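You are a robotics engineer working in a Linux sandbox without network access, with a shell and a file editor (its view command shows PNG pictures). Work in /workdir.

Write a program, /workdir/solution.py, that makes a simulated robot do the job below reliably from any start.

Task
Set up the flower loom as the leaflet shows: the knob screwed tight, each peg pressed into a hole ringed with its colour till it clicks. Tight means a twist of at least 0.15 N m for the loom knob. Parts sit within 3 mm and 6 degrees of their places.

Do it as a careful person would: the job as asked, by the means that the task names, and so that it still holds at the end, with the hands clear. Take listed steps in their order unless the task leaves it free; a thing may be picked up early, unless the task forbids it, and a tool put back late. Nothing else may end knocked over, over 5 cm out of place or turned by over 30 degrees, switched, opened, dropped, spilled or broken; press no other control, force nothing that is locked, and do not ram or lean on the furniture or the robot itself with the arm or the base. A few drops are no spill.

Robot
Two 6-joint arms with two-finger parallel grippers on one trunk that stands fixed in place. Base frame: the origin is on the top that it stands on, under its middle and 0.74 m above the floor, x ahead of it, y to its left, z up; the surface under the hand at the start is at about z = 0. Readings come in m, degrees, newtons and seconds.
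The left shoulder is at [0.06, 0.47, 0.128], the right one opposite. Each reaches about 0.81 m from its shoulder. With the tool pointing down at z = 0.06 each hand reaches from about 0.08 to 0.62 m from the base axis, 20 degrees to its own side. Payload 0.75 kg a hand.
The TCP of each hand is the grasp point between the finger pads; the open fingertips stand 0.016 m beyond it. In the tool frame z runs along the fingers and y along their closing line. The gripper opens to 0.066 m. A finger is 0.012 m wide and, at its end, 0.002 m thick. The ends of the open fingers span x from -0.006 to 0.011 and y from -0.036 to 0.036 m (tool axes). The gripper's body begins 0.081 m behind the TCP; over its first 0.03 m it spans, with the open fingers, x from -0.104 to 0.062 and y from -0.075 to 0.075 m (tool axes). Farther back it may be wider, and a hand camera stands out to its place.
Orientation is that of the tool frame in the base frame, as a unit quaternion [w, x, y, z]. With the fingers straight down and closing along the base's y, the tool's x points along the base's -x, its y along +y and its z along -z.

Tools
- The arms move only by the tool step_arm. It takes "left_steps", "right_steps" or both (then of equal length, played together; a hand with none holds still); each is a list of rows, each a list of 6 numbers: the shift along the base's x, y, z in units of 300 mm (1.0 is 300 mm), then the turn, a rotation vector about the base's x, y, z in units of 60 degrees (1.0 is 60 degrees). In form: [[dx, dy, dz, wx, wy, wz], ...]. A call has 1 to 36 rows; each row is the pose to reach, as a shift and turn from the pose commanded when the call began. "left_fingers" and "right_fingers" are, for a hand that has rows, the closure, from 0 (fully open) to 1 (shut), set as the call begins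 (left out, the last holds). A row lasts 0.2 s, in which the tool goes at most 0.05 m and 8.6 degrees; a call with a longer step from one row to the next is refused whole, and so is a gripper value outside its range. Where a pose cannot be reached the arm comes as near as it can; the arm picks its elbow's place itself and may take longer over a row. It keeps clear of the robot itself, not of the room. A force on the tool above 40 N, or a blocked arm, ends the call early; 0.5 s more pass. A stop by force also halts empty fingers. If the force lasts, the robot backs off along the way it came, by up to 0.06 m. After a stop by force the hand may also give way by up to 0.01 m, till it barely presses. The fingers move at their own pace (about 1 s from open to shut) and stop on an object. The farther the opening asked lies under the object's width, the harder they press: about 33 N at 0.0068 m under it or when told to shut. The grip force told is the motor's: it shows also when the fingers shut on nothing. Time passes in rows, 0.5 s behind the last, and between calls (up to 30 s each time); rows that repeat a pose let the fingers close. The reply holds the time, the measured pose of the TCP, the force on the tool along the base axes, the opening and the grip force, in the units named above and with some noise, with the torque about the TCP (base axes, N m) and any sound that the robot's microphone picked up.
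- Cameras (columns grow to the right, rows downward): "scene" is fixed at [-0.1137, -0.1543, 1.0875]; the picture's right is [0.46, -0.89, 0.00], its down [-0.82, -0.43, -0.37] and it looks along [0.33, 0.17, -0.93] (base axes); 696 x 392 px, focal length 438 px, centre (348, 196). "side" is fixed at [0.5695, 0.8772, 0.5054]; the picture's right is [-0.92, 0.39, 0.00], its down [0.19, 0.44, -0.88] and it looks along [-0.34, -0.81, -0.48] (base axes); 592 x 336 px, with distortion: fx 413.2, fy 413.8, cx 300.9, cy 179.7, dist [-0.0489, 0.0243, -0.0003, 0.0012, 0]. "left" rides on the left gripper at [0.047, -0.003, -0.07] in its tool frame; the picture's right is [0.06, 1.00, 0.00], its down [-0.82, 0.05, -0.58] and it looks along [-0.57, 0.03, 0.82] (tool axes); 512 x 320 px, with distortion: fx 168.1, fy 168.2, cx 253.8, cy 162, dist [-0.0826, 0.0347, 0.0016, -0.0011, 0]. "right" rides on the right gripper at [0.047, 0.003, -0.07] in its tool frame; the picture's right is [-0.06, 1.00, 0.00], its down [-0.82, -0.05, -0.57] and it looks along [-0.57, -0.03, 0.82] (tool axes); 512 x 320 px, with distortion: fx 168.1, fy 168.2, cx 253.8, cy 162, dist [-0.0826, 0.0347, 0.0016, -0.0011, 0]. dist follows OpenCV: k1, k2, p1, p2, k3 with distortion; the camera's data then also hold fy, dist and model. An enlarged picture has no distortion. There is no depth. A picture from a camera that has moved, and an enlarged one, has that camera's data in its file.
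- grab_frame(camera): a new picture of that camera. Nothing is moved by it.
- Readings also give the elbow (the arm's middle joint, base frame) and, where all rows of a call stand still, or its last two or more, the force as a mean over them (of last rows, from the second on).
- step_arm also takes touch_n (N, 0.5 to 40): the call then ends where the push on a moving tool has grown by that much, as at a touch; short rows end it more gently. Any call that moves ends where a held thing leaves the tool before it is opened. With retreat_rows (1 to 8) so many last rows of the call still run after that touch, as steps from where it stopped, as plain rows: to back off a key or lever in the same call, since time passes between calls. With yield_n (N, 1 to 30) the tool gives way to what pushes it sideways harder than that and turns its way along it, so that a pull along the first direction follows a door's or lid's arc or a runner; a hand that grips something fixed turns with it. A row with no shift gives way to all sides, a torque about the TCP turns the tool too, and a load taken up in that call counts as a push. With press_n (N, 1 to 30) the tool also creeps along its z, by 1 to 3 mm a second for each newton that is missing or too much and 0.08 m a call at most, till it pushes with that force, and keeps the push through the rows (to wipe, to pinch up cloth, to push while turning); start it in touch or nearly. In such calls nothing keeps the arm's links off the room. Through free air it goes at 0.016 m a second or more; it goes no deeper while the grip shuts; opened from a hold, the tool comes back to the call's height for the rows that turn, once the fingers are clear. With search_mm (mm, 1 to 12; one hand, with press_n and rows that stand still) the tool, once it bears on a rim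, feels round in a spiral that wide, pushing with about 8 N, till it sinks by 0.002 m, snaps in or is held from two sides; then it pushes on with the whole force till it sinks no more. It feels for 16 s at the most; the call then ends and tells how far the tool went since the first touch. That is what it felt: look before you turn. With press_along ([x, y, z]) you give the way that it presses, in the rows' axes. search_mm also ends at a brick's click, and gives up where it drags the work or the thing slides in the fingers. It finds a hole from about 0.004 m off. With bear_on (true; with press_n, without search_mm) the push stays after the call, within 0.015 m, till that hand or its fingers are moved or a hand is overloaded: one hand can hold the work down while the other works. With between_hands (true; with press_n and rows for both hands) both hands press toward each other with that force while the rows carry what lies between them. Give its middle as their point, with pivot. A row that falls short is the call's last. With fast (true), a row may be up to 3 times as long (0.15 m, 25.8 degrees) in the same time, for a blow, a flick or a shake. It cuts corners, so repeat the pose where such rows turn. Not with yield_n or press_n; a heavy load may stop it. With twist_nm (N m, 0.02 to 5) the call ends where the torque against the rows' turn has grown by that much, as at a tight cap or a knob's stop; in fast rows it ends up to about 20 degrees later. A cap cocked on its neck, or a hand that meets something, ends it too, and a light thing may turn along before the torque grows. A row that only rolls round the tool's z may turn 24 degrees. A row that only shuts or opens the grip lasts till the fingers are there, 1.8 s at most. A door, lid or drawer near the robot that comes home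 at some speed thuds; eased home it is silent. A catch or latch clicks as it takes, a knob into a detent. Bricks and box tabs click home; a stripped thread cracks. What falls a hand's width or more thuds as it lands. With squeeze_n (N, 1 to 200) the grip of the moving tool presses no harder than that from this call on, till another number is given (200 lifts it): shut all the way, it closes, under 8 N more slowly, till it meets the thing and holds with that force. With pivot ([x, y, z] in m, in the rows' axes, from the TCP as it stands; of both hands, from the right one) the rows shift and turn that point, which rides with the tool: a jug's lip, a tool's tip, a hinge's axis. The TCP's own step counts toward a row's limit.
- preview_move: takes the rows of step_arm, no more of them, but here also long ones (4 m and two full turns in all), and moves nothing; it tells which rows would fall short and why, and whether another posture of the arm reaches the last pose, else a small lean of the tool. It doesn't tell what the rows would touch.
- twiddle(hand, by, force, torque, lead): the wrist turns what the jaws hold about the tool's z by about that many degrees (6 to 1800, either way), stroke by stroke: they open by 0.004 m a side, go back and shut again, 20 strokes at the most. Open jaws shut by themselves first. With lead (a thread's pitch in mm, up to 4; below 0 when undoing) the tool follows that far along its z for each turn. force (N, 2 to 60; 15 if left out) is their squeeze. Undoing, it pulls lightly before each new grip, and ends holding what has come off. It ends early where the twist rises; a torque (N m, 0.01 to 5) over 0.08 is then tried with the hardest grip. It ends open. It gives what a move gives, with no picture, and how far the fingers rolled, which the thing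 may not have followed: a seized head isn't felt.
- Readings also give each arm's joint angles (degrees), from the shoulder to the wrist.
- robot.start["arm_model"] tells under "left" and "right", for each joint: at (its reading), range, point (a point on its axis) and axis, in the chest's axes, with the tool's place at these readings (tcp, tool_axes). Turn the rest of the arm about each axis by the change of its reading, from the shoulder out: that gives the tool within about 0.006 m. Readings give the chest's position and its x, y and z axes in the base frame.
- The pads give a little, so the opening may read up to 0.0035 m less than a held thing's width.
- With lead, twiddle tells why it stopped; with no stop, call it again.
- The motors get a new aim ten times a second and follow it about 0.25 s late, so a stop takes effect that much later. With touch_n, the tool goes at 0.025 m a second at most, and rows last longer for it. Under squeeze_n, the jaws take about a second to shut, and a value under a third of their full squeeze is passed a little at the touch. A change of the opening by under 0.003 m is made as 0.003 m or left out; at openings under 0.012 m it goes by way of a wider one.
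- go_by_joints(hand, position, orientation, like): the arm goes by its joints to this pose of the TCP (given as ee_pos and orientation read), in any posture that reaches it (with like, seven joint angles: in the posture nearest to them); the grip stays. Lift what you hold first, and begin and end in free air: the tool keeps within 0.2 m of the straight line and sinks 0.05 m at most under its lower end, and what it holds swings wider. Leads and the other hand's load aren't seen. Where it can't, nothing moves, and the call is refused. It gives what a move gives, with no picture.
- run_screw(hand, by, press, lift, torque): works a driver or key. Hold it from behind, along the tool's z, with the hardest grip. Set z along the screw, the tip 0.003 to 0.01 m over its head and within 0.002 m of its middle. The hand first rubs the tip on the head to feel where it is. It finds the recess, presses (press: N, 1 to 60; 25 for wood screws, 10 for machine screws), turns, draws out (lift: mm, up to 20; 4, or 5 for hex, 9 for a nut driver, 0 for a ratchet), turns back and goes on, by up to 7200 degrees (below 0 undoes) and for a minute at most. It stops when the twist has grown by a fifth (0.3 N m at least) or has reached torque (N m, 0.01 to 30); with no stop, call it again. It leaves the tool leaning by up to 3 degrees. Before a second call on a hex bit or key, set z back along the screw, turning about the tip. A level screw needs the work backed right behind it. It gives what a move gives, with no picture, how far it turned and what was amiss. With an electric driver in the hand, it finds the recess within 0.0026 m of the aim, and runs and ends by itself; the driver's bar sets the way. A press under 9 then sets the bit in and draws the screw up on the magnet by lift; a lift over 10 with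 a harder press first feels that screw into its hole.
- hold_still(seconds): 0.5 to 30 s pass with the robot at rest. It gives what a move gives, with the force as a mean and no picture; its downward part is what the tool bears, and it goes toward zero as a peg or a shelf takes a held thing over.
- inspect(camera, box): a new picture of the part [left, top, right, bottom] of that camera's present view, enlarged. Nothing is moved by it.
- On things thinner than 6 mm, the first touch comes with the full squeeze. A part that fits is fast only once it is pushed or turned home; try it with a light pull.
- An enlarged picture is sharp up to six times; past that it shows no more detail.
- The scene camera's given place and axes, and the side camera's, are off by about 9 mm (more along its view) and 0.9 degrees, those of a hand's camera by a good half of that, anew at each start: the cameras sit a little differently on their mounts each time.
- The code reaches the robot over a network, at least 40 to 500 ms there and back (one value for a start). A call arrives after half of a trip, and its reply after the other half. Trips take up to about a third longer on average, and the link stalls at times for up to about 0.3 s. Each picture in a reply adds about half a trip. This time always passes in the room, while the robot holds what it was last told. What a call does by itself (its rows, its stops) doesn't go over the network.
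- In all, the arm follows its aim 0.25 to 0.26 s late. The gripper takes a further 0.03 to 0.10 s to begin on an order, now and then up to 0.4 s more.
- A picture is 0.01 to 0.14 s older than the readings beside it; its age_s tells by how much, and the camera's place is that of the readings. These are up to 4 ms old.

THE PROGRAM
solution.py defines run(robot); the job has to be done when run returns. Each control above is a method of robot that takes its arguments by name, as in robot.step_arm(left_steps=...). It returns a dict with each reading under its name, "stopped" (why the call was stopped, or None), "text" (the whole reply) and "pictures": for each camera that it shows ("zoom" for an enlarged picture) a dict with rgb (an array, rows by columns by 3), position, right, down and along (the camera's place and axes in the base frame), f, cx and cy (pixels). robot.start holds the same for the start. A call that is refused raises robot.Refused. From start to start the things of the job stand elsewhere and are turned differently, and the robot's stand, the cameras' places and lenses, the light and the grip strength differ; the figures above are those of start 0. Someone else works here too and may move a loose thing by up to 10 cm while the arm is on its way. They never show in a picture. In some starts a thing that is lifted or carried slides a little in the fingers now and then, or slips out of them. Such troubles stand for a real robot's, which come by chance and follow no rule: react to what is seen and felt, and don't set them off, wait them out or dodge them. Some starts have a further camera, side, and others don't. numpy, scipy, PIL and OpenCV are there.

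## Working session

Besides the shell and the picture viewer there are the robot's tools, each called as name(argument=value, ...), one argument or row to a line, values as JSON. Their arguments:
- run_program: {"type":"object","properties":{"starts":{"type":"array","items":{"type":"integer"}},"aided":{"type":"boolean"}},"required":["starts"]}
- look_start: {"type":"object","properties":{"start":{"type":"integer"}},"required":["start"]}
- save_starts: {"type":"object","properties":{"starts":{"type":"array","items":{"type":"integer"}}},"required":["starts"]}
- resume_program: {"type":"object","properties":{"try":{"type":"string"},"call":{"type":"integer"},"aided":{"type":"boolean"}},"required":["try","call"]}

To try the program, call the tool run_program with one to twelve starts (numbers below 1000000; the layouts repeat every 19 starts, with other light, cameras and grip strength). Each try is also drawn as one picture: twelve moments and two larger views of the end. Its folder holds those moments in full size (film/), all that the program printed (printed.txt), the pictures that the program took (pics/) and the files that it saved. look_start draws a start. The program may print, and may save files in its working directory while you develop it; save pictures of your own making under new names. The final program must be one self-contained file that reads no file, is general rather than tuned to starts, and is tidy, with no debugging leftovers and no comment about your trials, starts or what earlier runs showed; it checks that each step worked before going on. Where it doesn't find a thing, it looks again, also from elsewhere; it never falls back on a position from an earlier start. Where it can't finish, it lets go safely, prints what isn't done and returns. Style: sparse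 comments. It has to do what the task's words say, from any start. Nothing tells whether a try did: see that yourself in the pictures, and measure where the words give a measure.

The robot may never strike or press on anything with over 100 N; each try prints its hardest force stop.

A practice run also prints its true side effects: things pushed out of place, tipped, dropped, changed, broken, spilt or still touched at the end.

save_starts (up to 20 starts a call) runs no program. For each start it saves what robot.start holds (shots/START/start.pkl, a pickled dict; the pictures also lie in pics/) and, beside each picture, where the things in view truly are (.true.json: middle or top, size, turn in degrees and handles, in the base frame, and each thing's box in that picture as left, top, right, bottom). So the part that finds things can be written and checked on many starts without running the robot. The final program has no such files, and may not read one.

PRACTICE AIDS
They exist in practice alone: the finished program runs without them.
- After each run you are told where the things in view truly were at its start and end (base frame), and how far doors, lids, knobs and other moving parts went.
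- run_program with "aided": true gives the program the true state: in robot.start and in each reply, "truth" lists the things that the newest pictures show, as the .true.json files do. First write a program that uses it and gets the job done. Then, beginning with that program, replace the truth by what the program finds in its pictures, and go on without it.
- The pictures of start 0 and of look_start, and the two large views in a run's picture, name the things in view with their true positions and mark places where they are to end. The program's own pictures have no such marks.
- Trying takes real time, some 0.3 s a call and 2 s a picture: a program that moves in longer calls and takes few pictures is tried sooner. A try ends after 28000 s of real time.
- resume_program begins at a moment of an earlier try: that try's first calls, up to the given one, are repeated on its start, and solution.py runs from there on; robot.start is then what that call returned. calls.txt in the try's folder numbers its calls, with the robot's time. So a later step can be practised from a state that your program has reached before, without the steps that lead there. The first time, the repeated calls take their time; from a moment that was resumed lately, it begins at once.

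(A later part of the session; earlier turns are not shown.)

```bash
cd /workdir; cat src/e_room.py src/f_calib.py src/g_find.py
```

```text
# ---------------------------------------------------------------- obstacles and paths

class Block:
    """A box, or with `bore` a tube along z, given by its middle and half sizes."""

    def __init__(self, T, half, bore=None):
        self.back, self.half, self.bore = inv(T), np.array(half), bore
        self.middle, self.size = T[:3, 3], dist(half, 0)

    def gaps(self, points):
        d = np.abs(apply(self.back, points))
        if self.bore is None:
            d -= self.half
        else:
            out = np.hypot(d[:, 0], d[:, 1])
            d = np.c_[np.maximum(out - self.half[0], self.bore - out if self.bore else -1), d[:, 2] - self.half[1]]
        return dist(np.maximum(d, 0), 0) + np.minimum(d.max(1), 0)


def tube(T, radius, low, high, bore=0.):
    return Block(T @ flat(0, 0, (low + high) / 2, 0), (radius, (high - low) / 2), bore)


def box(T, low, high):
    return Block(T @ pose(p=np.add(low, high) / 2), np.subtract(high, low) / 2)


def base_blocks(T):
    dowels = [tube(T @ pose(p=p), 3 * MM, 0, 38 * MM) for p in polar(75 * MM, np.radians([22.5, 112.5, 202.5, 292.5]))]
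    return [box(T, (-PLATE, -PLATE, 0), (PLATE, PLATE, PLATE_TOP)), tube(T, 11 * MM, 0, 40 * MM), tube(T, 4 * MM, 0, STUD_TOP)] + dowels


def tray_blocks(T):
    bars = [box(T, np.array([x - 11, -83, 0]) * MM, np.array([x + 11, 83, 18]) * MM) for x in (-22, 22)]
    return [box(T, np.array([-41, -105, -10]) * MM, np.array([249, 105, 6]) * MM)] + bars


def clearances(balls, blocks):
    middle = balls[:, :3].mean(0)
    reach = (dist(balls[:, :3], middle) + balls[:, 3]).max() + .04
    return np.array([(b.gaps(balls[:, :3]) - balls[:, 3]).min() if dist(b.middle, middle) < reach + b.size else .04 for b in blocks])


def clearance(balls, blocks):
    return clearances(balls, blocks).min(initial=.04)


def thinned(balls):
    return balls[(balls[:, 3] > 5 * MM) | (np.arange(len(balls)) % 7 == 0)]


def between(a, b):
    return (cdist(a[:, :3], b[:, :3]) - a[:, 3:] - b[:, 3]).min()


def route(arm, q, blocks, other):
    """Postures that lead clear of everything from where the arm is to q, or None."""
    start, other = arm.goal, thinned(other.balls(other.q))

    def room(postures):
        balls = np.vstack([thinned(arm.balls(p)) for p in postures])
        return np.r_[clearances(balls, blocks), between(balls, other) - 5 * MM]

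    ends = room([start, q])
    margins = np.minimum(.02, np.minimum(.8 * ends, ends) - MM)

    def free(a, b):
        n = int(np.abs(b - a)[:5].sum() / (3 * DEG) + abs(b - a)[5] / (8 * DEG)) + 2
        return all((room(part) >= margins).all() for part in np.array_split(np.linspace(a, b, n + 1)[1:], max(1, n // 6)))

    def raised(p, height):
        T = arm.fk(p)
        out = T[:3, 3] - arm.shoulder
        inward = -unit(out * [1, 1, 0]) * np.clip(dist(out[:2], 0) - .42, 0, .1) * height / .1
        return arm.ik(shifted(T, UP * height + inward), margin=2 * DEG)

    def detours():
        for a, b in ((0, 0), (.05, 0), (0, .05), (.05, .05), (.11, .11)):
            yield [raised(start, a)] * (a > 0) + [raised(q, b)] * (b > 0)
        rng = np.random.default_rng(0)
        for k in range(250):
            middle = start + (q - start) * rng.uniform(.2, .8) + rng.normal(size=6) * [12, 12, 12, 10, 10, 25] * DEG * (1 + k / 100)
            middle = arm.ik(shifted(arm.fk(middle), UP * .05))
            yield [raised(start, .04)] * (k % 2) + [middle] + [raised(q, .04)] * (k // 2 % 2)

    for vias in detours():
        path = [start, *vias, q]
        if all(p is not None for p in vias) and all(map(free, path, path[1:])):
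            return path[1:]
    return None


# ---------------------------------------------------------------- calibration

CORNER = np.array([8.5, 0, 15.5]) * MM


def fingertips(views):
    """The pixels of the two open fingers' inner tip corners, from pictures of one box with changing background."""
    lightest = np.max([v.score('light') / np.percentile(v.score('light'), 75) for v in views], 0)
    mask = cv2.morphologyEx((lightest < .56).astype(np.uint8), cv2.MORPH_OPEN, np.ones((3, 3)))
    count, labels, stats, middles = cv2.connectedComponentsWithStats(mask)
    if count < 3:
        return None
    corners = []
    for side, label in zip((-1, 1), sorted(1 + np.argsort(stats[1:, 4])[-2:], key=lambda k: middles[k, 0])):
        rows, columns = np.nonzero(labels == label)
        k = (rows + side * columns * .8).argmin()
        corners.append((columns[k], rows[k]))
    return np.array(corners, float)


def calibrate(arms, wheels, sightings, tips):
    """Fits joint offsets, camera mounts and the wheels' poses to the rims and fingertips seen; returns the misses."""
    start = dict(wheels)
    give = np.r_[np.tile([.05] * 6 + [5 * MM] * 3 + [.008] * 3, len(arms)), np.tile([.03, .03, .03, .03, .1], len(wheels))]

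    def misses(x):
        parts = iter(np.split(x, np.cumsum([6, 6] * len(arms) + [5] * len(wheels))))
        for arm in arms:
            arm.offset, mount = next(parts), next(parts)
            arm.mount = nudged(arm.given_mount, mount)
        for wheel in wheels:
            wheels[wheel] = nudged(start[wheel], np.insert(next(parts), 2, 0))
        out = [wheel.misses(wheels[wheel], view.arm.placed(view), index, px) for wheel, view, index, px in sightings]
        for view, width, px in tips:
            view.T = view.arm.mount
            out.append(((view.project(CORNER + np.outer([-.5, .5], [0, width, 0])) - px) / view.scale(CORNER) / MM).ravel())
        return out

    x = np.zeros(len(give))
    for loss, scale in (('soft_l1', 1), ('cauchy', .5)):
        x = least_squares(lambda x: np.r_[np.concatenate(misses(x)), .2 * x / give], x, x_scale=give, loss=loss,
                          f_scale=scale, max_nfev=40).x
    return np.array([np.median(np.abs(m)) for m in misses(x)[:len(sightings)]])


# ---------------------------------------------------------------- finding things

CELL = 2 * MM
CHART = np.stack(np.meshgrid(np.arange(-.1, .7, CELL), np.arange(-.62, .62, CELL), [0.], indexing='ij'), -1)[:, :, 0]
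RACK = np.array([(x, y, 18) for x in (-22, 22) for y in (-72, -24, 24, 72)]) * MM


def table_tint(views):
    """How the table's colour in these pictures differs from a grey green."""
    u, v = (np.concatenate([view.score(k)[view.hidden == 0][::17] for view in views]) for k in 'uv')
    table = u < np.percentile(u, 60)
    return np.median(u[table]) + .06, np.median(v[table]) + .19


def charted(views, images, z):
    """The images laid on the level z, one layer for each; masked where unseen."""
    layers = []
    for view, image in zip(views, images):
        px = view.project(CHART + UP * z).astype(np.float32)
        layers.append(cv2.remap(np.where(view.hidden, np.nan, image).astype(np.float32), px, None, cv2.INTER_LINEAR, borderValue=np.nan))
    return np.ma.masked_invalid(layers)


def rack_spots(view):
    """Pixels of the dark holes in wood."""
    light, size = view.score('light'), view.scale(view.on_plane(view.size / 2, 0)) * MM
    around = cv2.morphologyEx(light, cv2.MORPH_CLOSE, np.ones((int(11 * size) | 1,) * 2))
    spots = []
    for px in blobs((light < .6 * around) & (view.hidden == 0), 6):
        middle = px.mean(0)
        place = view.on_plane(middle, RACK[0, 2])
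        spread = np.sqrt(np.linalg.eigvalsh(np.cov(view.on_plane(px, RACK[0, 2])[:, :2].T)).clip(0)) * 2 / MM
        rim = view.project(place + polar(6.5 * MM, np.arange(8) * np.pi / 4))
        if 1.6 < spread[0] and spread[1] < min(4.8, 1.6 * spread[0]) and np.median(view.sample(view.score('wood'), rim)) > 1:
            spots.append(middle)
    return np.array(spots).reshape(-1, 2)


def find_tray(views, side):
    """A tray's pose by the holes of its rack; the origin lies under their middle."""
    spots = np.vstack([view.on_plane(rack_spots(view), RACK[0, 2]) for view in views]) @ [1, 1j, 0]
    spots, model = spots[spots.imag * side > .05], RACK @ [1, 1j, 0]
    best = (4.2, None)
    for spot, hole, yaw in itertools.product(spots, model, np.arange(-30, 31, 2) * DEG):
        gaps = np.abs(spots[:, None] - spot - (model - hole) * np.exp(1j * yaw))
        quality = np.clip(1 - (gaps.min(0) / (7 * MM)) ** 2, 0, 1).sum()
        if quality > best[0]:
            best = (quality, gaps)
    if best[1] is None:
        return None
    keep = best[1].min(1) < 5 * MM
    spots, model = spots[keep], model[best[1].argmin(1)[keep]]
    yaw = np.angle(np.vdot(model - model.mean(), spots - spots.mean()))
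    middle = spots.mean() - np.exp(1j * yaw) * model.mean()
    return flat(middle.real, middle.imag, 0, yaw)


def fit_tray(T, views):
    """Corrects a tray's pose by those of its rack's holes that show."""
    sightings = []
    for view in views:
        for px in rack_spots(view):
            away = dist(view.project(apply(T, RACK)), px) / view.scale(T[:3, 3])
            sightings += [(view, RACK[away.argmin()], px)] * int(away.min() < 7 * MM)
    posed = lambda x: nudged(T, np.r_[x[:3], 0, 0, x[3]])
    misses = lambda x: np.concatenate([(view.project(apply(posed(x), hole)) - px) / view.scale(T[:3, 3]) / (.4 * MM)
                                       for view, hole, px in sightings] + [x / [3 * MM, 3 * MM, 2 * MM, .02]])
    return posed(least_squares(misses, np.zeros(4), x_scale=[MM, MM, MM, .01], loss='soft_l1').x)


def find_leaflet(views):
    """The foot of the leaflet, as its x and its least and greatest y."""
    white = [(view.score('v') > -.16) & (np.abs(view.score('u') - .05) < .12)
             & (view.score('pale') > 1.25 * np.percentile(view.score('pale'), 35)) for view in views]
    chart = (charted(views, white, 0).mean(0).filled(0) > .6) & (CHART[..., 0] > .38) & (np.abs(CHART[..., 1]) < .45)
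    chart = cv2.morphologyEx(chart.astype(np.uint8), cv2.MORPH_CLOSE, np.ones((5, 5)))
    chart = cv2.morphologyEx(chart, cv2.MORPH_OPEN, np.ones((3, 25)))
    rows = np.nonzero(chart.sum(1) * CELL > .12)[0]
    if not len(rows):
        return None
    ys = CHART[0, chart[rows[0]:rows[0] + 8].any(0), 1]
    return CHART[rows[0], 0, 0], ys.min(), ys.max()


def plate_gaps(T, eye, rays):
    eye, rays, corner = apply(inv(T), eye), rays @ T[:3, :3], 6 * MM
    levels = np.linspace(2 * MM, PLATE_TOP, 6)[:, None, None]
    d = np.abs(eye[:2] + rays[:, :2] * (levels - eye[2]) / rays[:, 2:]) - PLATE + corner
    return (dist(np.maximum(d, 0), 0) + np.minimum(d.max(-1), 0)).min(0) - corner


def fit_base(T, views, rise=.1 * MM):
    """Fits the base's plate to the edges of the wood near it; returns its pose and the share of edge points that agree."""
    corners = np.array(list(itertools.product((-PLATE, PLATE), (-PLATE, PLATE), (0, PLATE_TOP))))
    give = np.array([.03, .03, rise, .3])
    for reach, scale in ((12 * MM, 2 * MM), (4 * MM, .6 * MM)):
        outlines = []
        for view in views:
            hull, band = view.hull(apply(T, corners)), reach * view.scale(T[:3, 3])
            outlines.append(view.outline(view.mask('wood'), grown(hull, band) & grown(1 - hull, band), 200))
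        posed = lambda x: nudged(T, np.r_[x[:3], 0, 0, x[3]])
        gaps = lambda x: np.concatenate([plate_gaps(posed(x), *outline) for outline in outlines]) / scale
        x, _ = solve(lambda x: np.r_[gaps(x) / np.hypot(1, gaps(x)), x / give], np.zeros(4), np.array([MM, MM, MM, .01]))
        agree, T = (np.abs(gaps(x)) < 2.5).sum() / (len(gaps(x)) + 20), posed(x)
    return T, agree


def find_base(views, trays):
    wood = charted(views, [view.mask('wood') for view in views], PLATE_TOP).mean(0).filled(0).astype(np.float32)
    for T in trays:
        wood[tray_blocks(T)[0].gaps(CHART.reshape(-1, 3)).reshape(wood.shape) < 10 * MM] = 0
    cells = np.moveaxis(np.indices((151, 151)), 0, -1) * CELL - .15
    best = (-np.inf, None)
    for yaw in np.arange(-45, 45, 3) * DEG:
        d = np.abs(cells @ rot(UP * yaw)[:2, :2]).max(-1) - PLATE
        fit = cv2.filter2D(wood, -1, ((d < 0) - 1. * ((d > 0) & (d < 15 * MM))).astype(np.float32), borderType=cv2.BORDER_CONSTANT)
        if fit.max() > best[0]:
            best = (fit.max(), flat(*CHART.reshape(-1, 3)[fit.argmax()], yaw))
    T, agree = fit_base(best[1], views)
    return T if best[0] * CELL ** 2 > 2 * PLATE ** 2 and agree > .4 else None


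def leaflet_cover(view, leaflet):
    x, low, high = leaflet
    return view.hull([(x + up * .7, y, up) for up in (0, .15, .3) for y in (low, high)
                      if apply(inv(view.T), (x + up * .7, y, up))[2] > 0] or [(0, 0, -1)])


def peg_guesses(view, px, z):
    """Poses, lying and standing, for a patch that may be one peg or two."""
    guesses = []
    points = view.on_plane(px, z)
    along = np.linalg.eigh(np.cov(points.T))[1][:, 2]
    parts = [points]
    if len(px) / view.scale(points.mean(0)) ** 2 > 520 * MM ** 2:
        for way in (along, np.cross(UP, along)):
            ahead = (points - points.mean(0)) @ way > 0
            parts += [points[ahead], points[~ahead]]
    for part in parts:
        along = np.linalg.eigh(np.cov(part.T))[1][:, 2]
        guesses += [PEG.at(part.mean(0), along * way) for way in (1, -1)]
    return guesses + [PEG.at(view.on_plane(px.mean(0), z + 26 * MM) - UP * 4 * MM, -UP)]


def find_pegs(shots, give, known=(), levels=(10 * MM,), most=6):
    """The poses of the pegs on masks of one colour, given as (view, mask); known poses are tried first."""
    left, found = [(view, mask & ~view.hidden) for view, mask in shots], []

    def explain(guesses, near):
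        T, overlap = max((PEG.trace(T, near, give) for T in guesses), key=lambda fit: fit[1])
        if overlap < .62:
            return False
        found.extend([T] * all(dist(PEG.middle(T), PEG.middle(P)) > 8 * MM for P in found))
        for view, mask in left:
            mask &= ~grown(PEG.cover(view, T), (1.2 if any(view is v for v, _ in near) else 4) * MM * view.scale(PEG.middle(T)))
        return True

    for T in known:
        explain([T, PEG.at(PEG.middle(T), -T[:3, 2])], left)
    for _ in range(3 * most):
        patches = []
        for view, mask in left:
            rough = grown(view.hidden, 3)
            for px in blobs(mask, 25):
                place = view.on_plane(px.mean(0), levels[0])
                area = len(px) / (view.scale(place) * MM) ** 2
                cut = px.min() < 2 or (px > view.size - 3).any() or view.sample(rough, px).any()
                if area > (200 if cut else 90) and view.steepness(place) > .6:
                    patches.append((min(area, 900 - area) - 300 * cut + 300 * view.steepness(place), view, mask, px))
        if not patches or len(found) >= most:
            break
        _, view, mask, px = max(patches, key=lambda patch: patch[0])
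        middle = view.on_plane(px.mean(0), levels[0])
        others = [shot for shot in left if shot[0].arm is view.arm and shot[0].clear(middle)
                  and shot[0].steepness(middle) > .6 and dist(shot[0].T[:3, 3], view.T[:3, 3]) > .02]
        near = [(view, mask)] + sorted(others, key=lambda shot: -shot[0].steepness(middle))[:2]
        if not any(explain(peg_guesses(view, px, z), near) for z in levels):
            mask[px[:, 1], px[:, 0]] = 0
    return found


def knob_mask(view, middle):
    """The pale patch near that place."""
    pale, px, size = view.score('pale'), view.project(middle), view.scale(middle)
    away = dist(np.moveaxis(np.indices(pale.shape)[::-1], 0, -1), px) / size
    top, ground = np.percentile(pale[away < 12 * MM], 80), np.percentile(pale[(away > 20 * MM) & (away < 30 * MM)], 75)
    return ((pale > ground + .3 * (top - ground)) & (view.score('v') > -.35)).astype(np.uint8)


def fit_knob(T, views, give, blurs=(MM, .35 * MM)):
    """Moves the knob till its two rims lie on the sharpest edges; returns its pose and their sharpness."""
    around, end = np.tile(polar(1, np.arange(40) * np.pi / 20), (2, 1)), np.repeat([0, 1], 40)
    points = around * (12.35 + .5 * end[:, None]) * MM + np.outer(end, UP) * KNOB.length
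    middle, scales = KNOB.middle(T), np.repeat([MM, .08], [3, 2])

    def posed(x):
        R = T[:3, :3] @ rot([x[3], x[4], 0])
        return pose(R, middle + T[:3, :3] @ x[:3] - R[:, 2] * KNOB.length / 2)

    def sharpness(P):
        total = 0
        for view, (rightward, downward) in zip(views, slopes):
            eye = apply(inv(P), view.T[:3, 3])
            weights = ((around @ eye > 13 * MM) | np.where(end, eye[2] > KNOB.length, eye[2] < 0)) * np.where(end == (eye[2] > 0), 1, .5)
            px = view.project(apply(P, points))
            along = view.project(apply(P, points + np.cross(UP, around) * MM)) - px
            along /= dist(along, 0)[:, None] + 1e-9
            at = lambda image: cv2.remap(image, np.float32(px[None]), None, cv2.INTER_CUBIC)[0]
            total += weights @ np.log1p(dist(at(rightward) * along[:, 1:] - at(downward) * along[:, :1], 0) / .06) / weights.sum()
        return total / len(views)

    x = np.zeros(5)
    for blur in blurs:
        slopes = [view.slopes(blur * view.scale(middle)) for view in views]
        x = minimize(lambda x: .02 * dist(x * scales / give, 0) ** 2 - sharpness(posed(x * scales)), x, method='Nelder-Mead',
                     options=dict(initial_simplex=x + np.eye(6, 5) * 1.5 * blur / MM, xatol=.05, fatol=1e-3)).x
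    return posed(x * scales), sharpness(posed(x * scales))


def find_knob(views, skip):
    """The pose of the one pale, round thing; `skip` gives for each view the pixels to leave out."""
    cells = dist(np.moveaxis(np.indices((31, 31)), 0, -1), 15) * CELL
    kernel = lambda mask: (mask / mask.sum()).astype(np.float32)
    layers = charted(views, [np.where(mask, np.nan, np.log(view.score('pale') + 5) - 2 * np.maximum(view.score('u') - .17, 0)) for view, mask in zip(views, skip)], 20 * MM)
    contrasts = []
    for layer in layers:
        seen = cv2.filter2D(1 - layer.mask.astype(np.float32), -1, kernel(cells < 9 * MM))
        mean = lambda mask: cv2.filter2D(layer.filled(0), -1, kernel(mask)) / (cv2.filter2D(1 - layer.mask.astype(np.float32), -1, kernel(mask)) + 1e-6)
        band = (cells > 22 * MM) & (cells < 30 * MM)
        around = np.max([mean(np.rot90(band & (np.indices(band.shape).min(0) >= 15), k)) for k in range(4)], 0)
        contrasts.append(np.ma.masked_where(seen < .99, mean(cells < 9 * MM) - around))
    contrasts = np.ma.array(contrasts)
    contrast = contrasts.sum(0).filled(0) / (contrasts.count(0) + .7)
    middle = CHART.reshape(-1, 3)[contrast.argmax()] + UP * 15 * MM
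    near = sorted((view for view in views if view.clear(middle, 25)), key=lambda view: -view.steepness(middle))[:2]
    if contrast.max() < .25 or not near:
        return None
    return KNOB.trace(KNOB.at(middle, -UP), [(view, knob_mask(view, middle)) for view in near], (.01, .01, MM, .03, .03))[0]
```

```bash
cd /workdir; cat src/h_job.py src/k_run.py
```

```text
# ---------------------------------------------------------------- what is where

# Places of the hand, with its turn and its lean, from which an arm sees its half of the table.
SURVEYS = [[(.06, .21, -40, 0), (.22, .3, 15, 12), (.29, .23, -10, 0), (.39, .33, 10, 0), (.5, .27, -10, 0)],
           [(.02, .19, -70, 0), (.14, .1, -50, 0), (.24, .26, 30, 15), (.33, .46, 40, 10), (.33, .2, -30, 0),
            (.45, .45, 20, 0), (.43, .12, -30, 0), (.52, .3, 0, -10)]]


class Bench:
    """Keeps track of the things on the table, and moves the hands clear of them."""

    def __init__(self, robot):
        self.robot = robot
        self.arms = [Arm(robot, name) for name in ('left', 'right')]
        self.scene_camera = np.array(robot.start['pictures']['scene']['position'])
        self.chance = np.random.default_rng(0)
        self.base = self.leaflet = self.knob = None
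        self.trays, self.wheels, self.pegs = [], {}, []
        self.mounted, self.seated, self.known_meetings = [], {}, {}
        self.strokes, self.setbacks, self.unsure = 0, 0, True
        self.calibrated = self.tight = self.checked = False

    def other(self, arm):
        return self.arms[arm is self.arms[0]]

    def by_reach(self, point):
        return sorted(self.arms, key=lambda arm: dist(point[:2], arm.shoulder[:2]))

    def things(self):
        things = [*self.wheels.values(), self.knob, *self.pegs, *self.seated.values()]
        return [thing for thing in things if thing and all(thing is not arm.held for arm in self.arms)]

    def grounds(self):
        """The table and what stands firm on it."""
        blocks = [box(np.eye(4), (-1, -1, -.1), (1, 1, 0))] + [block for T in self.trays for block in tray_blocks(T)]
        return blocks + (base_blocks(self.base) if self.base is not None else [])

    def stands(self):
        """The robot's own fixed parts, with the berth that it gives them."""
        eye = self.scene_camera
        feet = [tube(flat(*arm.shoulder[:2], 0, 0), r, 0, top) for arm in self.arms for r, top in ((.113, .093), (.056, .157))]
        return feet + [tube(np.eye(4), .05, 0, .3), tube(pose(axes([1, 0, 0], eye)), .05, 0, dist(eye, 0))]

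    def room(self):
        I = np.eye(4)
        x, low, high = self.leaflet or (.48, -.3, .3)
        blocks = [box(I, (.7, -1, 0), (1, 1, 1)), box(I, (-1, -1, 0), (1, -.63, 1)), box(I, (.5, -1, .52), (1, 1, 1)),
                  box(pose(rot([0, -55 * DEG, 0]), (x - 4 * MM, 0, 0)), (0, low - 4 * MM, -.2), (.4, high + 4 * MM, 0))]
        return blocks + [box(I, (-.2, -.6, 0), (.7, .6, .08))] * (self.base is None)

    def obstacles(self, but=None):
        return self.room() + self.stands() + self.grounds() + [block for thing in self.things() if thing is not but for block in thing.blocks()]

    def fits(self, arm, T, margin, blocks):
        """The posture for a pose, if it is within reach and clear."""
        q = arm.ik(T)
        return q if q is not None and clearance(thinned(arm.balls(q)), blocks) > margin else None

    def move(self, arm, T, alone=False, **options):
        q, other = arm.ik(T, margin=2 * DEG), self.other(arm)
        if q is None:
            raise Failed(f'the {arm.name} hand cannot reach {np.round(T[:3, 3], 3)}')
        if arm.adrift:
            arm.anchor()
        if not (alone or other.held or other.parked) and between(thinned(arm.balls(q)), thinned(other.balls(other.q))) < .08:
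            self.park(other)
        path = route(arm, arm.polished(q, T), self.obstacles(), other)
        if path is None:
            raise Failed(f'no way for the {arm.name} hand to {np.round(T[:3, 3], 3)}')
        arm.bias, arm.parked = arm.bias * 0, False
        arm.follow(path, **options)

    def park(self, arm):
        if not arm.parked:
            self.move(arm, pose(rot(UP * -20 * DEG * arm.side) @ DOWN, (.28, .36 * arm.side, .19)), alone=True)
            arm.parked = True

    def view_from(self, arm, point, radius, bearing, tilt, distance, yaws=(0, 45, -45, 90, -90, 135, -135)):
        """A picture of a place, from a camera about that far towards that bearing; None if there is no room."""
        ray, blocks = -polar(np.sin(tilt), bearing, np.cos(tilt)), self.obstacles()
        facing = np.arctan2(*(point - arm.shoulder)[1::-1])
        options = []
        for yaw in yaws:
            R = axes(-polar(1, facing + yaw * DEG), ray) @ rot([0, AHEAD, 0])
            T = arm.viewpoint(point, R, distance)
            q = self.fits(arm, T, .02, blocks)
            if q is not None:
                options.append((np.abs(q - arm.q).max() + abs(yaw) / 100, T))
        if not options:
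            return None
        self.move(arm, min(options, key=lambda option: option[0])[1], opening=OPEN, rest=3)
        return arm.look(point, radius)

    def views_round(self, arm, point, radius, count, tilt, distance):
        facing, views = np.arctan2(*(point - arm.shoulder)[1::-1]), []
        for k in range(count):
            for swing, slant in itertools.product((0, .5, -.5, 1, -1), (tilt, tilt * 1.5, tilt * 2.2)):
                view = self.view_from(arm, point, radius, facing + np.pi + (k - (count - 1) / 2) * 2 + swing * (1 if k else -1), slant, distance)
                if view:
                    views.append(view)
                    break
        if len(views) < 2:
            raise Failed(f'the {arm.name} hand has no room to look at {np.round(point, 2)}')
        return views

    def survey(self, arm, places, tips=None, spread=0.):
        views, blocks = [], self.obstacles()
        for x, y, yaw, lean in places:
            R = rot([0, lean * DEG, 0]) @ rot(UP * yaw * DEG * arm.side) @ DOWN
            poses = (pose(R, (x, y * arm.side, .235) + self.chance.uniform(-1, 1, 3) * [1, 1, .3] * (spread + k * 3 * MM)) for k in range(20))
            for T in itertools.islice((T for T in poses if self.fits(arm, T, .015, blocks) is not None), 1):
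                self.move(arm, T, opening=OPEN, rest=3)
                views += [arm.look(box=(left, 0, left + .45, .45)) for left in (.11, .44)]
                if tips is not None:
                    tips.append(arm.look(apply(arm.T, CORNER), 34 * MM))
        self.move(arm, pose(rot([-25 * DEG * arm.side, 0, 0]) @ rot(UP * -80 * DEG * arm.side) @ DOWN, (.3, .13 * arm.side, .25)), rest=3)
        views.append(arm.look(box=(.2, 0, .8, .6)))
        self.park(arm)
        return views

    def sight(self, arm, wheel):
        """The wheel's rims from where the hand is, as a list of none or one sighting."""
        thing = self.wheels[wheel]
        for radius in (wheel.radius + .025, wheel.radius + .11):
            view = arm.look(thing.middle, radius)
            found = wheel.match(view, thing.middle[2], yaw_of(thing.T))
            if found:
                if dist(found[0][:3, 3], thing.middle) > .04:
                    thing.T = found[0]
                return [(wheel, view, *found[1:])]
        return []

    def orbit(self, arm, wheel, count):
        """Sightings of a wheel from well spread postures."""
        sightings, blocks = [], self.obstacles()
        for k, yaw in enumerate(np.linspace(-105, 105, count) * DEG):
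            middle = self.wheels[wheel].middle
            facing = np.arctan2(*(middle - arm.shoulder)[1::-1])
            for swing, distance in itertools.product(np.array([0, 1, -1, 2, -2, 3]) * .9, (.28, .24) if k % 2 else (.21, .25)):
                T = arm.viewpoint(middle, rot(polar(24 * DEG, k * 2.4 + swing)) @ rot(UP * (facing + yaw)) @ DOWN, distance)
                if self.fits(arm, T, .025, blocks) is not None:
                    self.move(arm, T, rest=4)
                    sightings += self.sight(arm, wheel)
                    break
        self.park(arm)
        return sightings

    def find_wheels(self, views):
        for wheel in (RING, DISC):
            if self.wheels.get(wheel) not in self.mounted:
                found = [match for match in (wheel.match(view, 20 * MM) for view in views) if match]
                if not found:
                    raise Lost(f'the {wheel.name} was not found')
                self.wheels[wheel] = Thing(wheel, max(found, key=lambda match: len(match[1]))[0])

    def prepare(self):
        """Looks the table over, and learns how the arms and their cameras differ from their readings."""
        for arm in self.arms:
            self.park(arm)
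        views, self.tips = [], []
        for arm in self.arms:
            close = []
            own = self.survey(arm, SURVEYS[0], close)
            arm.tint, px = table_tint(own), fingertips(close)
            for view in own:
                view.balance(arm.tint)
            views += own
            self.tips += [(close[0], arm.width, px)] * (px is not None)
        for attempt in range(3):
            try:
                self.find_wheels(views)
                self.sightings = [s for wheel, thing in self.wheels.items() for s in self.orbit(self.by_reach(thing.middle)[0], wheel, 10)]
                self.poses = {wheel: thing.T for wheel, thing in self.wheels.items()}
                misses = calibrate(self.arms, self.poses, self.sightings, self.tips)
                self.sightings = [s for s, miss in zip(self.sightings, misses) if miss < .6]
                if all(sum(view.arm is arm for _, view, _, _ in self.sightings) >= 8 for arm in self.arms):
                    return self.join_arms(views)
            except Failed:
                pass
            views = [view for arm in self.arms for view in self.survey(arm, SURVEYS[1 - attempt % 2])]
        raise Failed('the ring and the disc were not seen well enough')

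    def join_arms(self, views):
        """Sets the offsets of the two first joints so that both arms see the base in one place."""
        own = [[arm.placed(view) for view in views if view.arm is arm] for arm in self.arms]
        base = find_base(views, [T for T in map(find_tray, own, (1, -1)) if T is not None])
        if base is None:
            raise Failed('the base was not found')
        seen = [fit_base(base, part, MM)[0] for part in own]
        swing = [np.r_[np.cross(arm.axes[0], T[:3, 3] - arm.shoulder)[:2], PLATE * arm.axes[0, 2]] for arm, T in zip(self.arms, seen)]
        gap = difference(*seen)[[0, 1, 5]] * [1, 1, PLATE]
        turns = np.linalg.lstsq(np.r_[np.c_[-swing[0], swing[1]], .03 * np.eye(2)], np.r_[gap, 0, 0], rcond=None)[0]
        note('join', difference(*seen) / np.repeat([MM, DEG], 3), turns / DEG, (gap - np.c_[-swing[0], swing[1]] @ turns) * 1e3)
        for arm, turn in zip(self.arms, turns):
            arm.offset[0] += turn
        return [view.arm.placed(view) for view in views]

    def shift_loom(self, change):
        self.base = change @ self.base
        for thing in self.mounted + list(self.seated.values()):
            thing.T = change @ thing.T

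    def place_base(self, base):
        """Takes a new pose of the base, whose sides look alike, with all that sits on it."""
        if self.base is None:
            self.base = base
        yaw = yaw_of(self.base) + wrap(yaw_of(base) - yaw_of(self.base), np.pi / 2)
        self.shift_loom(flat(*base[:3, 3], yaw) @ inv(self.base))

    def peg_shots(self, views, colour, others=()):
        """The views and their masks of that colour, without the leaflet, the rims, the pegs in place and any others."""
        shots = []
        for view in views:
            mask, alike = view.mask(colour), leaflet_cover(view, self.leaflet)
            for wheel, thing in self.wheels.items():
                for hole in apply(thing.T, wheel.holes[wheel.tints == colour]):
                    if view.shows(hole, -60):
                        alike |= view.hull(hole + polar(RIM + 3 * MM, np.arange(12) * np.pi / 6))
            for peg in [*self.seated.values(), *others]:
                if peg.colour == colour and view.shows(peg.middle, -100):
                    alike |= grown(PEG.cover(view, peg.T), (MM if peg in others else 4 * MM) * view.scale(peg.middle))
            shots.append((view.without(alike & grown(mask, 3)), mask & ~alike))
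        return shots

    def take_stock(self, views):
        trays = [find_tray([view for view in views if view.arm is arm], arm.side) for arm in self.arms]
        self.trays = max([T for T in trays if T is not None], self.trays, key=len)
        self.leaflet = find_leaflet(views) or (.48, -.3, .3)
        base = find_base(views, self.trays)
        if base is not None and (self.base is None or dist(base[:3, 3], self.base[:3, 3]) < .15):
            self.place_base(base)
        if self.base is None:
            raise Lost('the base was not found')
        self.find_wheels(views)
        if self.knob not in self.mounted:
            skip = [leaflet_cover(view, self.leaflet) | view.hull(apply(self.base, polar(.02, np.arange(6))) + UP * np.tile([[.03], [.075]], (3, 1)))
                    | np.bitwise_or.reduce([grown(wheel.cover(view, thing.T), 5) for wheel, thing in self.wheels.items()]) for view in views]
            T = find_knob(views, skip)
            self.knob = None if T is None else Thing(KNOB, T)
        self.pegs = [Thing(PEG, T, colour) for colour in COLOURS for T in find_pegs(self.peg_shots(views, colour), (.02, .02, MM, 1, .04))]


# ---------------------------------------------------------------- the job

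class Job(Pegger):
    def missing(self):
        count = lambda colour: sum(peg.colour == colour for peg in [*self.pegs, *self.seated.values()])
        return self.knob is None or any(count(colour) < 4 for colour in COLOURS)

    def look_round(self):
        """Takes stock of the table; looks from more places while something is missing."""
        before, spread = self.pegs, .025 * self.calibrated
        views = [] if self.calibrated else self.prepare()
        self.calibrated = True
        for places in SURVEYS:
            if not views or places is not SURVEYS[0]:
                views += [view for arm in self.arms for view in self.survey(arm, places, spread=spread)]
            try:
                self.take_stock(views)
                if self.mounted:
                    arm = self.by_reach(self.base[:3, 3])[0]
                    self.study_loom(arm)
                    if self.missing():
                        self.study_pegs(arm, self.base[:3, 3] + UP * WHEEL_TOP, .13)
            except Lost:
                if places is SURVEYS[-1]:
                    raise
                continue
            if not self.missing():
                break
        for peg in self.pegs:
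            peg.inherit(before)
        note('stock', [sum(p.colour == c for p in self.pegs) for c in COLOURS], self.knob and self.knob.middle * 1e3)
        self.unsure = False

    def check_pegs(self):
        views = self.study_loom(self.by_reach(self.base[:3, 3])[0])
        for hole in list(self.seated):
            self.check_peg(hole, views)
        self.checked = True

    def steps(self, presses=3):
        """What is still to do, in the leaflet's order; a peg that does not click is pressed so many times."""
        steps = [(f'put on the {wheel.name}', self.mount_wheel, wheel) for wheel in (RING, DISC) if self.wheels.get(wheel) not in self.mounted]
        steps += [('put on the knob', self.set_knob)] * (self.knob not in self.mounted)
        steps += [('screw the knob tight', self.tighten_knob)] * (not self.tight)
        for colour in COLOURS:
            own = [(hole, peg) for hole, peg in self.seated.items() if peg.colour == colour]
            steps += [(f'make {colour} peg {k + 1} click', self.press_home, hole)
                      for k, (hole, peg) in enumerate(own) if not peg.clicked and peg.presses < presses]
            steps += [(f'press in {colour} peg {k + 1}', self.fit_peg, colour) for k in range(len(own), 4)]
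        return steps + [('check the pegs', self.check_pegs)] * (not self.checked)

    def put_back(self, arm):
        if arm.held.part is PEG:
            return self.lay_down(arm)
        T = arm.held.T @ inv(arm.grip)
        self.move(arm, shifted(T, UP * .05), speed=.1)
        arm.glide(shifted(T, UP * .015))
        arm.line(T, .03)
        self.release(arm, 44 * MM)

    def set_down_here(self, arm):
        """Lowers the hand till it meets something, and lets go."""
        T = arm.T
        while arm.T[2, 3] < T[2, 3] + 7 * MM and T[2, 3] > .02 and arm.straight(shifted(T, -UP * 8 * MM)):
            T = shifted(T, -UP * 8 * MM)
            arm.line(T, .04)
        self.release(arm, min(arm.width + 14 * MM, OPEN))

    def regrip(self, arm):
        arm.fingers(0)
        self.check_hold(arm)

    def withdraw(self, arm):
        if arm.gripping and not arm.held:
            arm.fingers(min(arm.width + 12 * MM, OPEN), squeeze_n=200)
        ways = [shifted(arm.T, UP * .04), backed(arm.T, .04)]
        for T in ways if arm.held else ways[::-1]:
            if not arm.parked and arm.straight(T):
                return arm.line(T, .06)

    def attempt(self, name, action, *what):
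        try:
            action(*what)
            return True
        except Exception as trouble:
            print(f'Could not {name} this time: {trouble}.')
            explain(trouble)
            self.unsure |= isinstance(trouble, Lost)
            return False

    def clear_hands(self):
        """Puts down what the hands hold, and takes them out of the way."""
        for action in (self.regrip, self.withdraw, self.put_back, self.set_down_here, self.park):
            for arm in sorted(self.arms, key=lambda arm: bool(arm.held)):
                if arm.held or action in (self.withdraw, self.park):
                    self.attempt(f'clear the {arm.name} hand', action, arm)

    def work(self):
        attempts = Counter()
        while self.steps():
            step = ('look round', self.look_round) if self.unsure else self.steps()[0]
            name = self.steps()[0][0]
            attempts[name] += 2 if self.unsure else 1
            if attempts[name] > 16:
                break
            note('STEP', step[0])
            self.setbacks = attempts[name] // 2
            if self.attempt(*step):
                checkpoint(self, step[0])
            else:
                self.unsure |= attempts[name] % 5 == 0
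                self.clear_hands()
        self.clear_hands()


def run(robot):
    job = Job(robot)
    job.work()
    undone = [name for name, *_ in job.steps(presses=np.inf)]
    print('Not done: ' + '; '.join(undone) + '.' if undone else 'The loom is set up.')
```

```bash
cd /workdir; cat src/i_steps.py
```

```text
# ---------------------------------------------------------------- ring, disc and knob

# Where to aim, beside the place that was seen, in one attempt after the other.
GROPING = np.vstack([np.zeros((2, 3)), polar(1.3 * MM, np.arange(4) * np.pi / 2), polar(2.4 * MM, np.arange(6) * np.pi / 3)])
KNOB_LOOSE, KNOB_TIGHT = 65 * MM, 58 * MM


class Fitter(Bench):
    def take(self, arm, thing, G, opening, widths, gap=16 * MM, across=1.3 * MM, squeeze=200, lead=True):
        """Goes down from above the grasp G and closes on the thing."""
        if lead:
            arm.glide(backed(G, gap + 10 * MM), .08, opening=opening)
        arm.line_up(backed(G, gap), G[:3, 2], across)
        arm.creep(G)
        if 1.2 * MM < abs(arm.miss(G)[2]) < 3.5 * MM:
            arm.creep(backed(G, np.clip(arm.miss(G)[2], -2.5 * MM, 2.5 * MM)))
        if arm.miss(G)[2] < -1.5 * MM:
            arm.line(backed(G, -arm.miss(G)[2]), .04)
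        before = arm.miss(G)
        if dist(arm.miss(G), 0) > 4.5 * MM:
            note('take blocked', before * 1e3)
            raise Failed(f'the fingers did not get to the {thing.part.name}')
        arm.fingers(0, squeeze_n=squeeze)
        note('take', thing.part.name, before * 1e3, 'width', arm.width * 1e3, arm.miss(G) * 1e3)
        if not widths[0] * MM < arm.width < widths[1] * MM:
            raise Failed(f'the fingers missed the {thing.part.name}')
        arm.held, arm.grip, arm.clasp = thing, inv(arm.T) @ thing.T, arm.width
        if thing.part in (PEG, KNOB):
            arm.grip[1, 3] -= thing.part.middle(arm.grip)[1]

    def check_hold(self, arm):
        if arm.width < arm.clasp / 2:
            thing, arm.held = arm.held, None
            if thing.part is PEG:
                thing.T = PEG.at(PEG.middle(arm.T @ arm.grip) * [1, 1, 0] + UP * 10 * MM, [1, 0, 0])
            raise (Failed if thing.part is PEG else Lost)(f'the {thing.part.name} slipped out of the {arm.name} hand')

    def release(self, arm, opening, rise=.04):
        thing, arm.held, T = arm.held, None, arm.T
        thing.T = T @ arm.grip
        arm.follow([arm.q])
        arm.fingers(opening)
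        arm.line(backed(T, rise))

    def lower_wheel(self, arm, seat, entry):
        """Lowers the held wheel step by step into its seat. It meets the base at height `entry`."""
        for aside in GROPING[:7]:
            over = lambda height: shifted(seat, rot(UP * yaw_of(arm.T)) @ aside + UP * height) @ inv(arm.grip)
            arm.line_up(over(entry + 4 * MM), -UP, MM, arm.grip[:3, 3])
            for height in np.r_[np.arange(entry - 5 * MM, 0, -7 * MM), -4 * MM]:
                arm.line(over(height), .03)
                note('  set_on', height * 1e3, (arm.T @ arm.grip - seat)[:3, 3] * 1e3, arm.force, arm.heard)
                if (arm.T @ arm.grip - seat)[2, 3] > max(height, 0) + 3 * MM:
                    break
            else:
                return
            arm.line(over(entry + 14 * MM), .06)
            self.check_hold(arm)
        raise Failed(f'the {arm.held.part.name} does not go into its place')

    def trace_wheel(self, wheel, views):
        T = self.wheels[wheel].T
        for found in filter(None, (wheel.match(view, T[2, 3], yaw_of(T)) for view in views)):
            T = found[0]
        T, seen = wheel.trace(T, views, [.03, .03, .03, .2, .2, .2], 9 * MM)
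        note('studied', wheel.name, T[:3, 3] * 1e3, tilt_of(T) / DEG, yaw_of(T) / DEG)
        if seen.sum() < 3:
            raise Lost(f'the {wheel.name} is not where it was')
        return T

    def study_wheel(self, arm, wheel):
        thing = self.wheels[wheel]
        thing.T = self.trace_wheel(wheel, self.views_round(arm, thing.middle, wheel.radius + .04, 2, 15 * DEG, .23))

    def study_loom(self, arm):
        """Finds the loom anew, as this arm sees it."""
        views = self.views_round(arm, self.base[:3, 3] + UP * PLATE_TOP, .13, 2, 13 * DEG, .24)
        if not self.mounted:
            base, agree = fit_base(self.base, views, MM)
            note('base', arm.name, len(views), base[:3, 3] * 1e3, yaw_of(base) / DEG, agree)
            if agree < .6:
                raise Lost('the base is not where it was')
            self.place_base(base)
            return views
        ring = self.wheels[RING]
        self.shift_loom(self.trace_wheel(RING, views) @ inv(ring.T))
        if self.wheels[DISC] in self.mounted and not self.seated:
            disc = inv(ring.T) @ self.trace_wheel(DISC, views)
            self.wheels[DISC].T = ring.T @ flat(*disc[:2, 3], 0, yaw_of(disc))
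        return views

    def follow_loom(self, view, least=1.5):
        """Corrects the loom's pose by a close view of it."""
        ring, wheels = self.wheels[RING], [thing for thing in self.mounted if thing.part is not KNOB]
        rims = Rims(np.vstack([apply(inv(ring.T) @ thing.T, thing.part.holes) for thing in wheels]),
                    np.concatenate([thing.part.tints for thing in wheels]))
        T, seen = rims.trace(levelled(ring.T), [view], [5 * MM, 5 * MM, 3 * MM, .005, .005, .04], 12 * MM)
        note('follow', difference(T, ring.T) / np.repeat([MM, DEG], 3))
        if seen.sum() < least:
            raise Lost('the loom is not where it was')
        self.shift_loom(T @ inv(ring.T))

    def wheel_in_hand(self, arm):
        self.check_hold(arm)
        wheel = arm.held.part
        view = arm.look((arm.T @ arm.grip)[:3, 3], wheel.radius + (.02 if wheel is RING else .05))
        T, seen = wheel.trace(arm.T @ arm.grip, [view], [3 * MM] * 3 + [.04] * 3, 14 * MM)
        if seen.sum() < 1.4:
            raise Failed(f'the {wheel.name} was not seen in the hand')
        note('in hand', difference(T, arm.T @ arm.grip) / np.repeat([MM, DEG], 3))
        arm.grip = inv(arm.T) @ T
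        return view

    def seat_of(self, wheel, quarter):
        return levelled(self.base @ flat(0, 0, WHEEL_TOP, wheel.turn + quarter * np.pi / 2))

    def plan_wheel(self, arm, wheel):
        """A grip on the wheel, and the quarter turn by which it then goes on the base."""
        thing, plans = self.wheels[wheel], []
        blocks = self.obstacles(thing)
        beside = [block for other in self.things() if other is not thing for block in other.blocks()] + self.room()
        beside += [block for T in self.trays for block in tray_blocks(T)[1:]]
        for yaw, side, lean in itertools.product(np.arange(24) * 15 * DEG, (1, -1) if wheel is RING else (0,), (0, 12 * DEG, 22 * DEG)):
            R = DOWN @ rot([0, lean, 0])
            G = flat(0, 0, 0, yaw) @ pose(R, np.array([0, side * 75, (-11 if side else 3) + 3 * lean]) * MM - R @ TIP)
            q = self.fits(arm, thing.T @ G, -5 * MM, blocks)
            if q is None or arm.straight(shifted(thing.T @ G, UP * .07), q) is None:
                continue
            room = min(clearance(hand_at(thing.T @ G, 44 * MM), beside), 8 * MM)
            for quarter in range(4):
                ends = [arm.ik(shifted(self.seat_of(wheel, quarter) @ G, UP * h)) for h in (0, .075)]
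                if all(end is not None for end in ends) and clearance(thinned(arm.balls(ends[0])), self.room() + self.stands()) > .015:
                    cost = np.abs(q - ends[0]).max() + 3 * (arm.stretch(q) + arm.stretch(ends[0])) + .3 * abs(q[5]) + 6 * lean
                    plans.append((cost - room / (2 * MM), G, quarter))
        if not plans:
            raise Failed(f'the {arm.name} arm cannot carry the {wheel.name} to the base')
        return min(plans, key=lambda plan: plan[0])[1:]

    def mount_wheel(self, wheel):
        thing = self.wheels[wheel]
        arm = self.by_reach(thing.middle)[0]
        self.park(self.other(arm))
        self.study_loom(arm)
        self.study_wheel(arm, wheel)
        G, quarter = self.plan_wheel(arm, wheel)
        self.move(arm, backed(thing.T @ G, .05), opening=44 * MM, rest=3)
        view = arm.look(thing.middle, wheel.radius + .02)
        thing.T, seen = wheel.trace(thing.T, [view], [3 * MM, 3 * MM, MM, .005, .005, .02], 8 * MM)
        if seen.sum() < 2:
            raise Lost(f'the {wheel.name} is not where it was')
        self.take(arm, thing, thing.T @ G, 44 * MM, (20, 33))
        arm.line(shifted(arm.T, UP * .06), .06)
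        self.wheel_in_hand(arm)
        entry = 12 * MM if wheel is RING else STUD_TOP - WHEEL_TOP
        over = lambda height: shifted(self.seat_of(wheel, quarter), UP * height) @ inv(arm.grip)
        self.move(arm, over(.066), speed=.1)
        self.wheel_in_hand(arm)
        arm.glide(over(entry + 16 * MM), .06, rest=3)
        view = self.wheel_in_hand(arm)
        if wheel is DISC:
            self.follow_loom(view, 1)
        seat = self.seat_of(wheel, quarter)
        self.lower_wheel(arm, seat, entry)
        self.release(arm, 44 * MM)
        self.study_wheel(arm, wheel)
        off = difference(thing.T, seat)
        note('seat', off / np.repeat([MM, DEG], 3))
        if dist(off[:2], 0) > 12 * MM or abs(off[2]) > 4 * MM or tilt_of(thing.T) > 2 * DEG:
            raise Lost(f'the {wheel.name} does not lie flat on the base')
        self.base = thing.T @ inv(seat) @ self.base if wheel is RING else self.base
        self.mounted.append(thing)

    def study_knob(self, arm):
        knob = self.knob
        views = self.views_round(arm, knob.middle, .04, 3, 28 * DEG, .15)
        T, overlap = KNOB.trace(knob.T, [(view, knob_mask(view, knob.middle)) for view in views], (.02, .02, .01, .5, .5), (12 * MM, 5 * MM, 2 * MM))
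        note('knob', len(views), KNOB.middle(T) * 1e3, T[:3, 2] * 100, overlap)
        knob.T, sharpness = max((fit_knob(P, views, (.01, .01, .01, .7, .7)) for P in (T, KNOB.at(KNOB.middle(T), -UP))), key=lambda fit: fit[1])
        note('knob', knob.middle * 1e3, knob.T[:3, 2] * 100, sharpness)
        if overlap < .6:
            raise Lost('the knob is not where it was')

    def knob_seat(self, height, yaw=0.):
        """The knob's pose on the stud, with its foot at that height."""
        stud = apply(self.wheels[DISC].T, UP * (height + KNOB.length - WHEEL_TOP))
        return pose(rot(UP * yaw) @ DOWN, stud)

    def plan_knob(self, arm):
        """A grasp of the knob, the opening for it, and the knob's turn on the stud."""
        plans, blocks, seat = [], self.obstacles(self.knob), self.knob_seat(KNOB_LOOSE)
        facing = np.arctan2(*(seat[:3, 3] - arm.shoulder)[1::-1])
        for yaw, depth, lean in itertools.product(np.arange(24) * 15 * DEG, (15 * MM, 11 * MM), (0, 12 * DEG, 22 * DEG)):
            R = rot([0, -lean, 0])
            G = pose(R, UP * (depth - 5 * MM) - R @ UP * (TIP[2] - 5 * MM))
            T = self.knob.T @ flat(0, 0, 0, yaw) @ G
            q = self.fits(arm, backed(T, .04), 0, blocks)
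            ends = [arm.ik(shifted(self.knob_seat(KNOB_LOOSE, facing) @ G, UP * h)) for h in (0, .04)]
            if q is None or arm.ik(T) is None or any(end is None for end in ends):
                continue
            for opening in (42 * MM, 34 * MM):
                room = min(clearance(hand_at(T, opening), blocks), opening / 2 - 14 * MM, 4 * MM)
                plans.append((room / MM + depth / (4 * MM) - .5 * abs(q[5]) + 4 * abs(T[2, 1]) - 8 * lean, yaw, T, opening))
        if not plans:
            raise Failed('the knob is out of reach')
        _, yaw, T, opening = max(plans, key=lambda plan: plan[0])
        self.knob.T = self.knob.T @ flat(0, 0, 0, yaw)
        return T, opening, facing

    def knob_in_hand(self, arm):
        """Looks whether the knob has slid in the fingers."""
        held = arm.T @ arm.grip
        T, _ = fit_knob(held, [arm.look(KNOB.middle(held), .03)], (4 * MM, .3 * MM, 4 * MM, .01, .03))
        note('knob in hand', (inv(held) @ T)[:3, 3] * 1e3, _)
        if 2 * MM < dist(KNOB.middle(T), KNOB.middle(held)) < 9 * MM:
            arm.grip = inv(arm.T) @ T

    def lower_knob(self, arm, yaw):
        """Feels the held knob onto the stud; where it meets the stud's tip it stays 4 mm higher."""
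        for attempt, aside in enumerate(GROPING):
            arm.glide(self.knob_seat(KNOB_LOOSE + .02, yaw) @ inv(arm.grip), rest=3)
            self.check_hold(arm)
            level = self.base[2, 3]
            self.follow_loom(arm.look(self.wheels[DISC].middle, DISC.radius + .02))
            if attempt:
                self.shift_loom(pose(p=UP * (level - self.base[2, 3])))
                self.knob_in_hand(arm)
            T, foot = shifted(self.knob_seat(KNOB_LOOSE, yaw), aside) @ inv(arm.grip), apply(arm.grip, UP * KNOB.length)
            height = lambda: (apply(arm.T, foot) - apply(T, foot))[2]
            arm.line_up(shifted(T, UP * 9 * MM), -UP, .8 * MM, foot)
            arm.line(shifted(T, UP * MM), .03)
            for force in (2, 3, 4):
                arm.press(T, force)
                note('  knob at', (apply(arm.T, foot) - apply(T, foot)) * 1e3)
                if height() < (1.4 + .15 * attempt) * MM:
                    return
        raise Failed('the knob does not go onto the stud')

    def set_knob(self):
        if self.knob is None:
            raise Lost('the knob was not found')
        arm = self.by_reach(self.knob.middle)[0]
        self.study_loom(arm)
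        self.study_knob(arm)
        G, opening, yaw = self.plan_knob(arm)
        self.move(arm, backed(G, .04), opening=opening, rest=3)
        view = arm.look(self.knob.middle, .04)
        if KNOB.overlap(self.knob.T, [(view, knob_mask(view, self.knob.middle))]) < .5:
            raise Lost('the knob is not where it was')
        self.take(arm, self.knob, G, opening, (21, 31), gap=19 * MM)
        arm.line(shifted(arm.T, UP * .05), .06)
        self.move(arm, shifted(self.knob_seat(KNOB_LOOSE, yaw), UP * .04) @ inv(arm.grip), speed=.1)
        self.lower_knob(arm, yaw)
        self.release(arm, 42 * MM)
        self.knob.T, self.strokes = self.knob_seat(KNOB_LOOSE), 0
        self.mounted.append(self.knob)

    def wrench(self, arm):
        """Grips the knob hard and turns on till the pads slip; returns the twist that it bore."""
        arm.fingers(0, squeeze_n=200)
        arm.lean(arm.q, -3 * UP)
        twists, peak = [], 0
        while len(twists) < (7 if peak > .1 else 3) and peak < .3:
            arm.roll(5 * DEG, 3 * DEG, rest=0)
            twists.append(arm.twist)
            peak = sum(sorted(twists)[-3:]) / 3
        note('wrench', np.array(twists) * 100, arm.heard)
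        return peak

    def reach_for_knob(self, arm, yaw):
        """Brings the open fingers round the knob on the stud; returns the hand's pose."""
        grasp = lambda: self.knob_seat(KNOB_TIGHT, yaw) @ pose(p=UP * (10 * MM - TIP[2]))
        self.move(arm, backed(grasp(), .045), opening=40 * MM, rest=3)
        view = arm.look(self.wheels[DISC].middle, DISC.radius + .02)
        self.follow_loom(view)
        if KNOB.overlap(self.knob.T, [(view, knob_mask(view, self.knob.middle))]) < .4:
            self.mounted.remove(self.knob)
            raise Lost('the knob is not on the stud')
        arm.glide(backed(grasp(), .032))
        arm.line_up(backed(grasp(), .022), -UP, MM)
        return grasp()

    def tighten_knob(self):
        """Runs the knob down with a grip so light that it slips before the loom turns, then tightens it."""
        arm, stroke = self.by_reach(self.knob.middle)[0], 240 * DEG
        yaw = np.arctan2(*(self.knob.middle - arm.shoulder)[1::-1]) + stroke / 2
        G = self.reach_for_knob(arm, yaw)
        for _ in range(18):
            self.strokes += 1
            try:
                if dist(arm.miss(G), 0) > 2 * MM:
                    arm.glide(G)
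                arm.fingers(0, squeeze_n=min(max(self.strokes / 2 - 2, 4.5), 8))
                arm.roll(stroke)
                note('stroke', self.strokes, arm.width * 1e3, (arm.T - G)[:3, 3] * 1e3, arm.twist)
                self.tight = self.strokes > 8 and self.wrench(arm) > .22
                arm.fingers(40 * MM, squeeze_n=200)
            except Stopped:
                arm.fingers(40 * MM, squeeze_n=200)
                arm.line(shifted(arm.T, UP * .04))
                G = self.reach_for_knob(arm, yaw)
                continue
            if self.tight:
                arm.line(shifted(arm.T, UP * .04))
                self.knob.T = self.knob_seat(KNOB_TIGHT)
                return self.study_loom(arm)
            arm.roll(difference(G, arm.fk(arm.goal))[3:] @ G[:3, 2] % -(2 * np.pi), 20 * DEG)
        raise Failed('the knob does not get tight')
```

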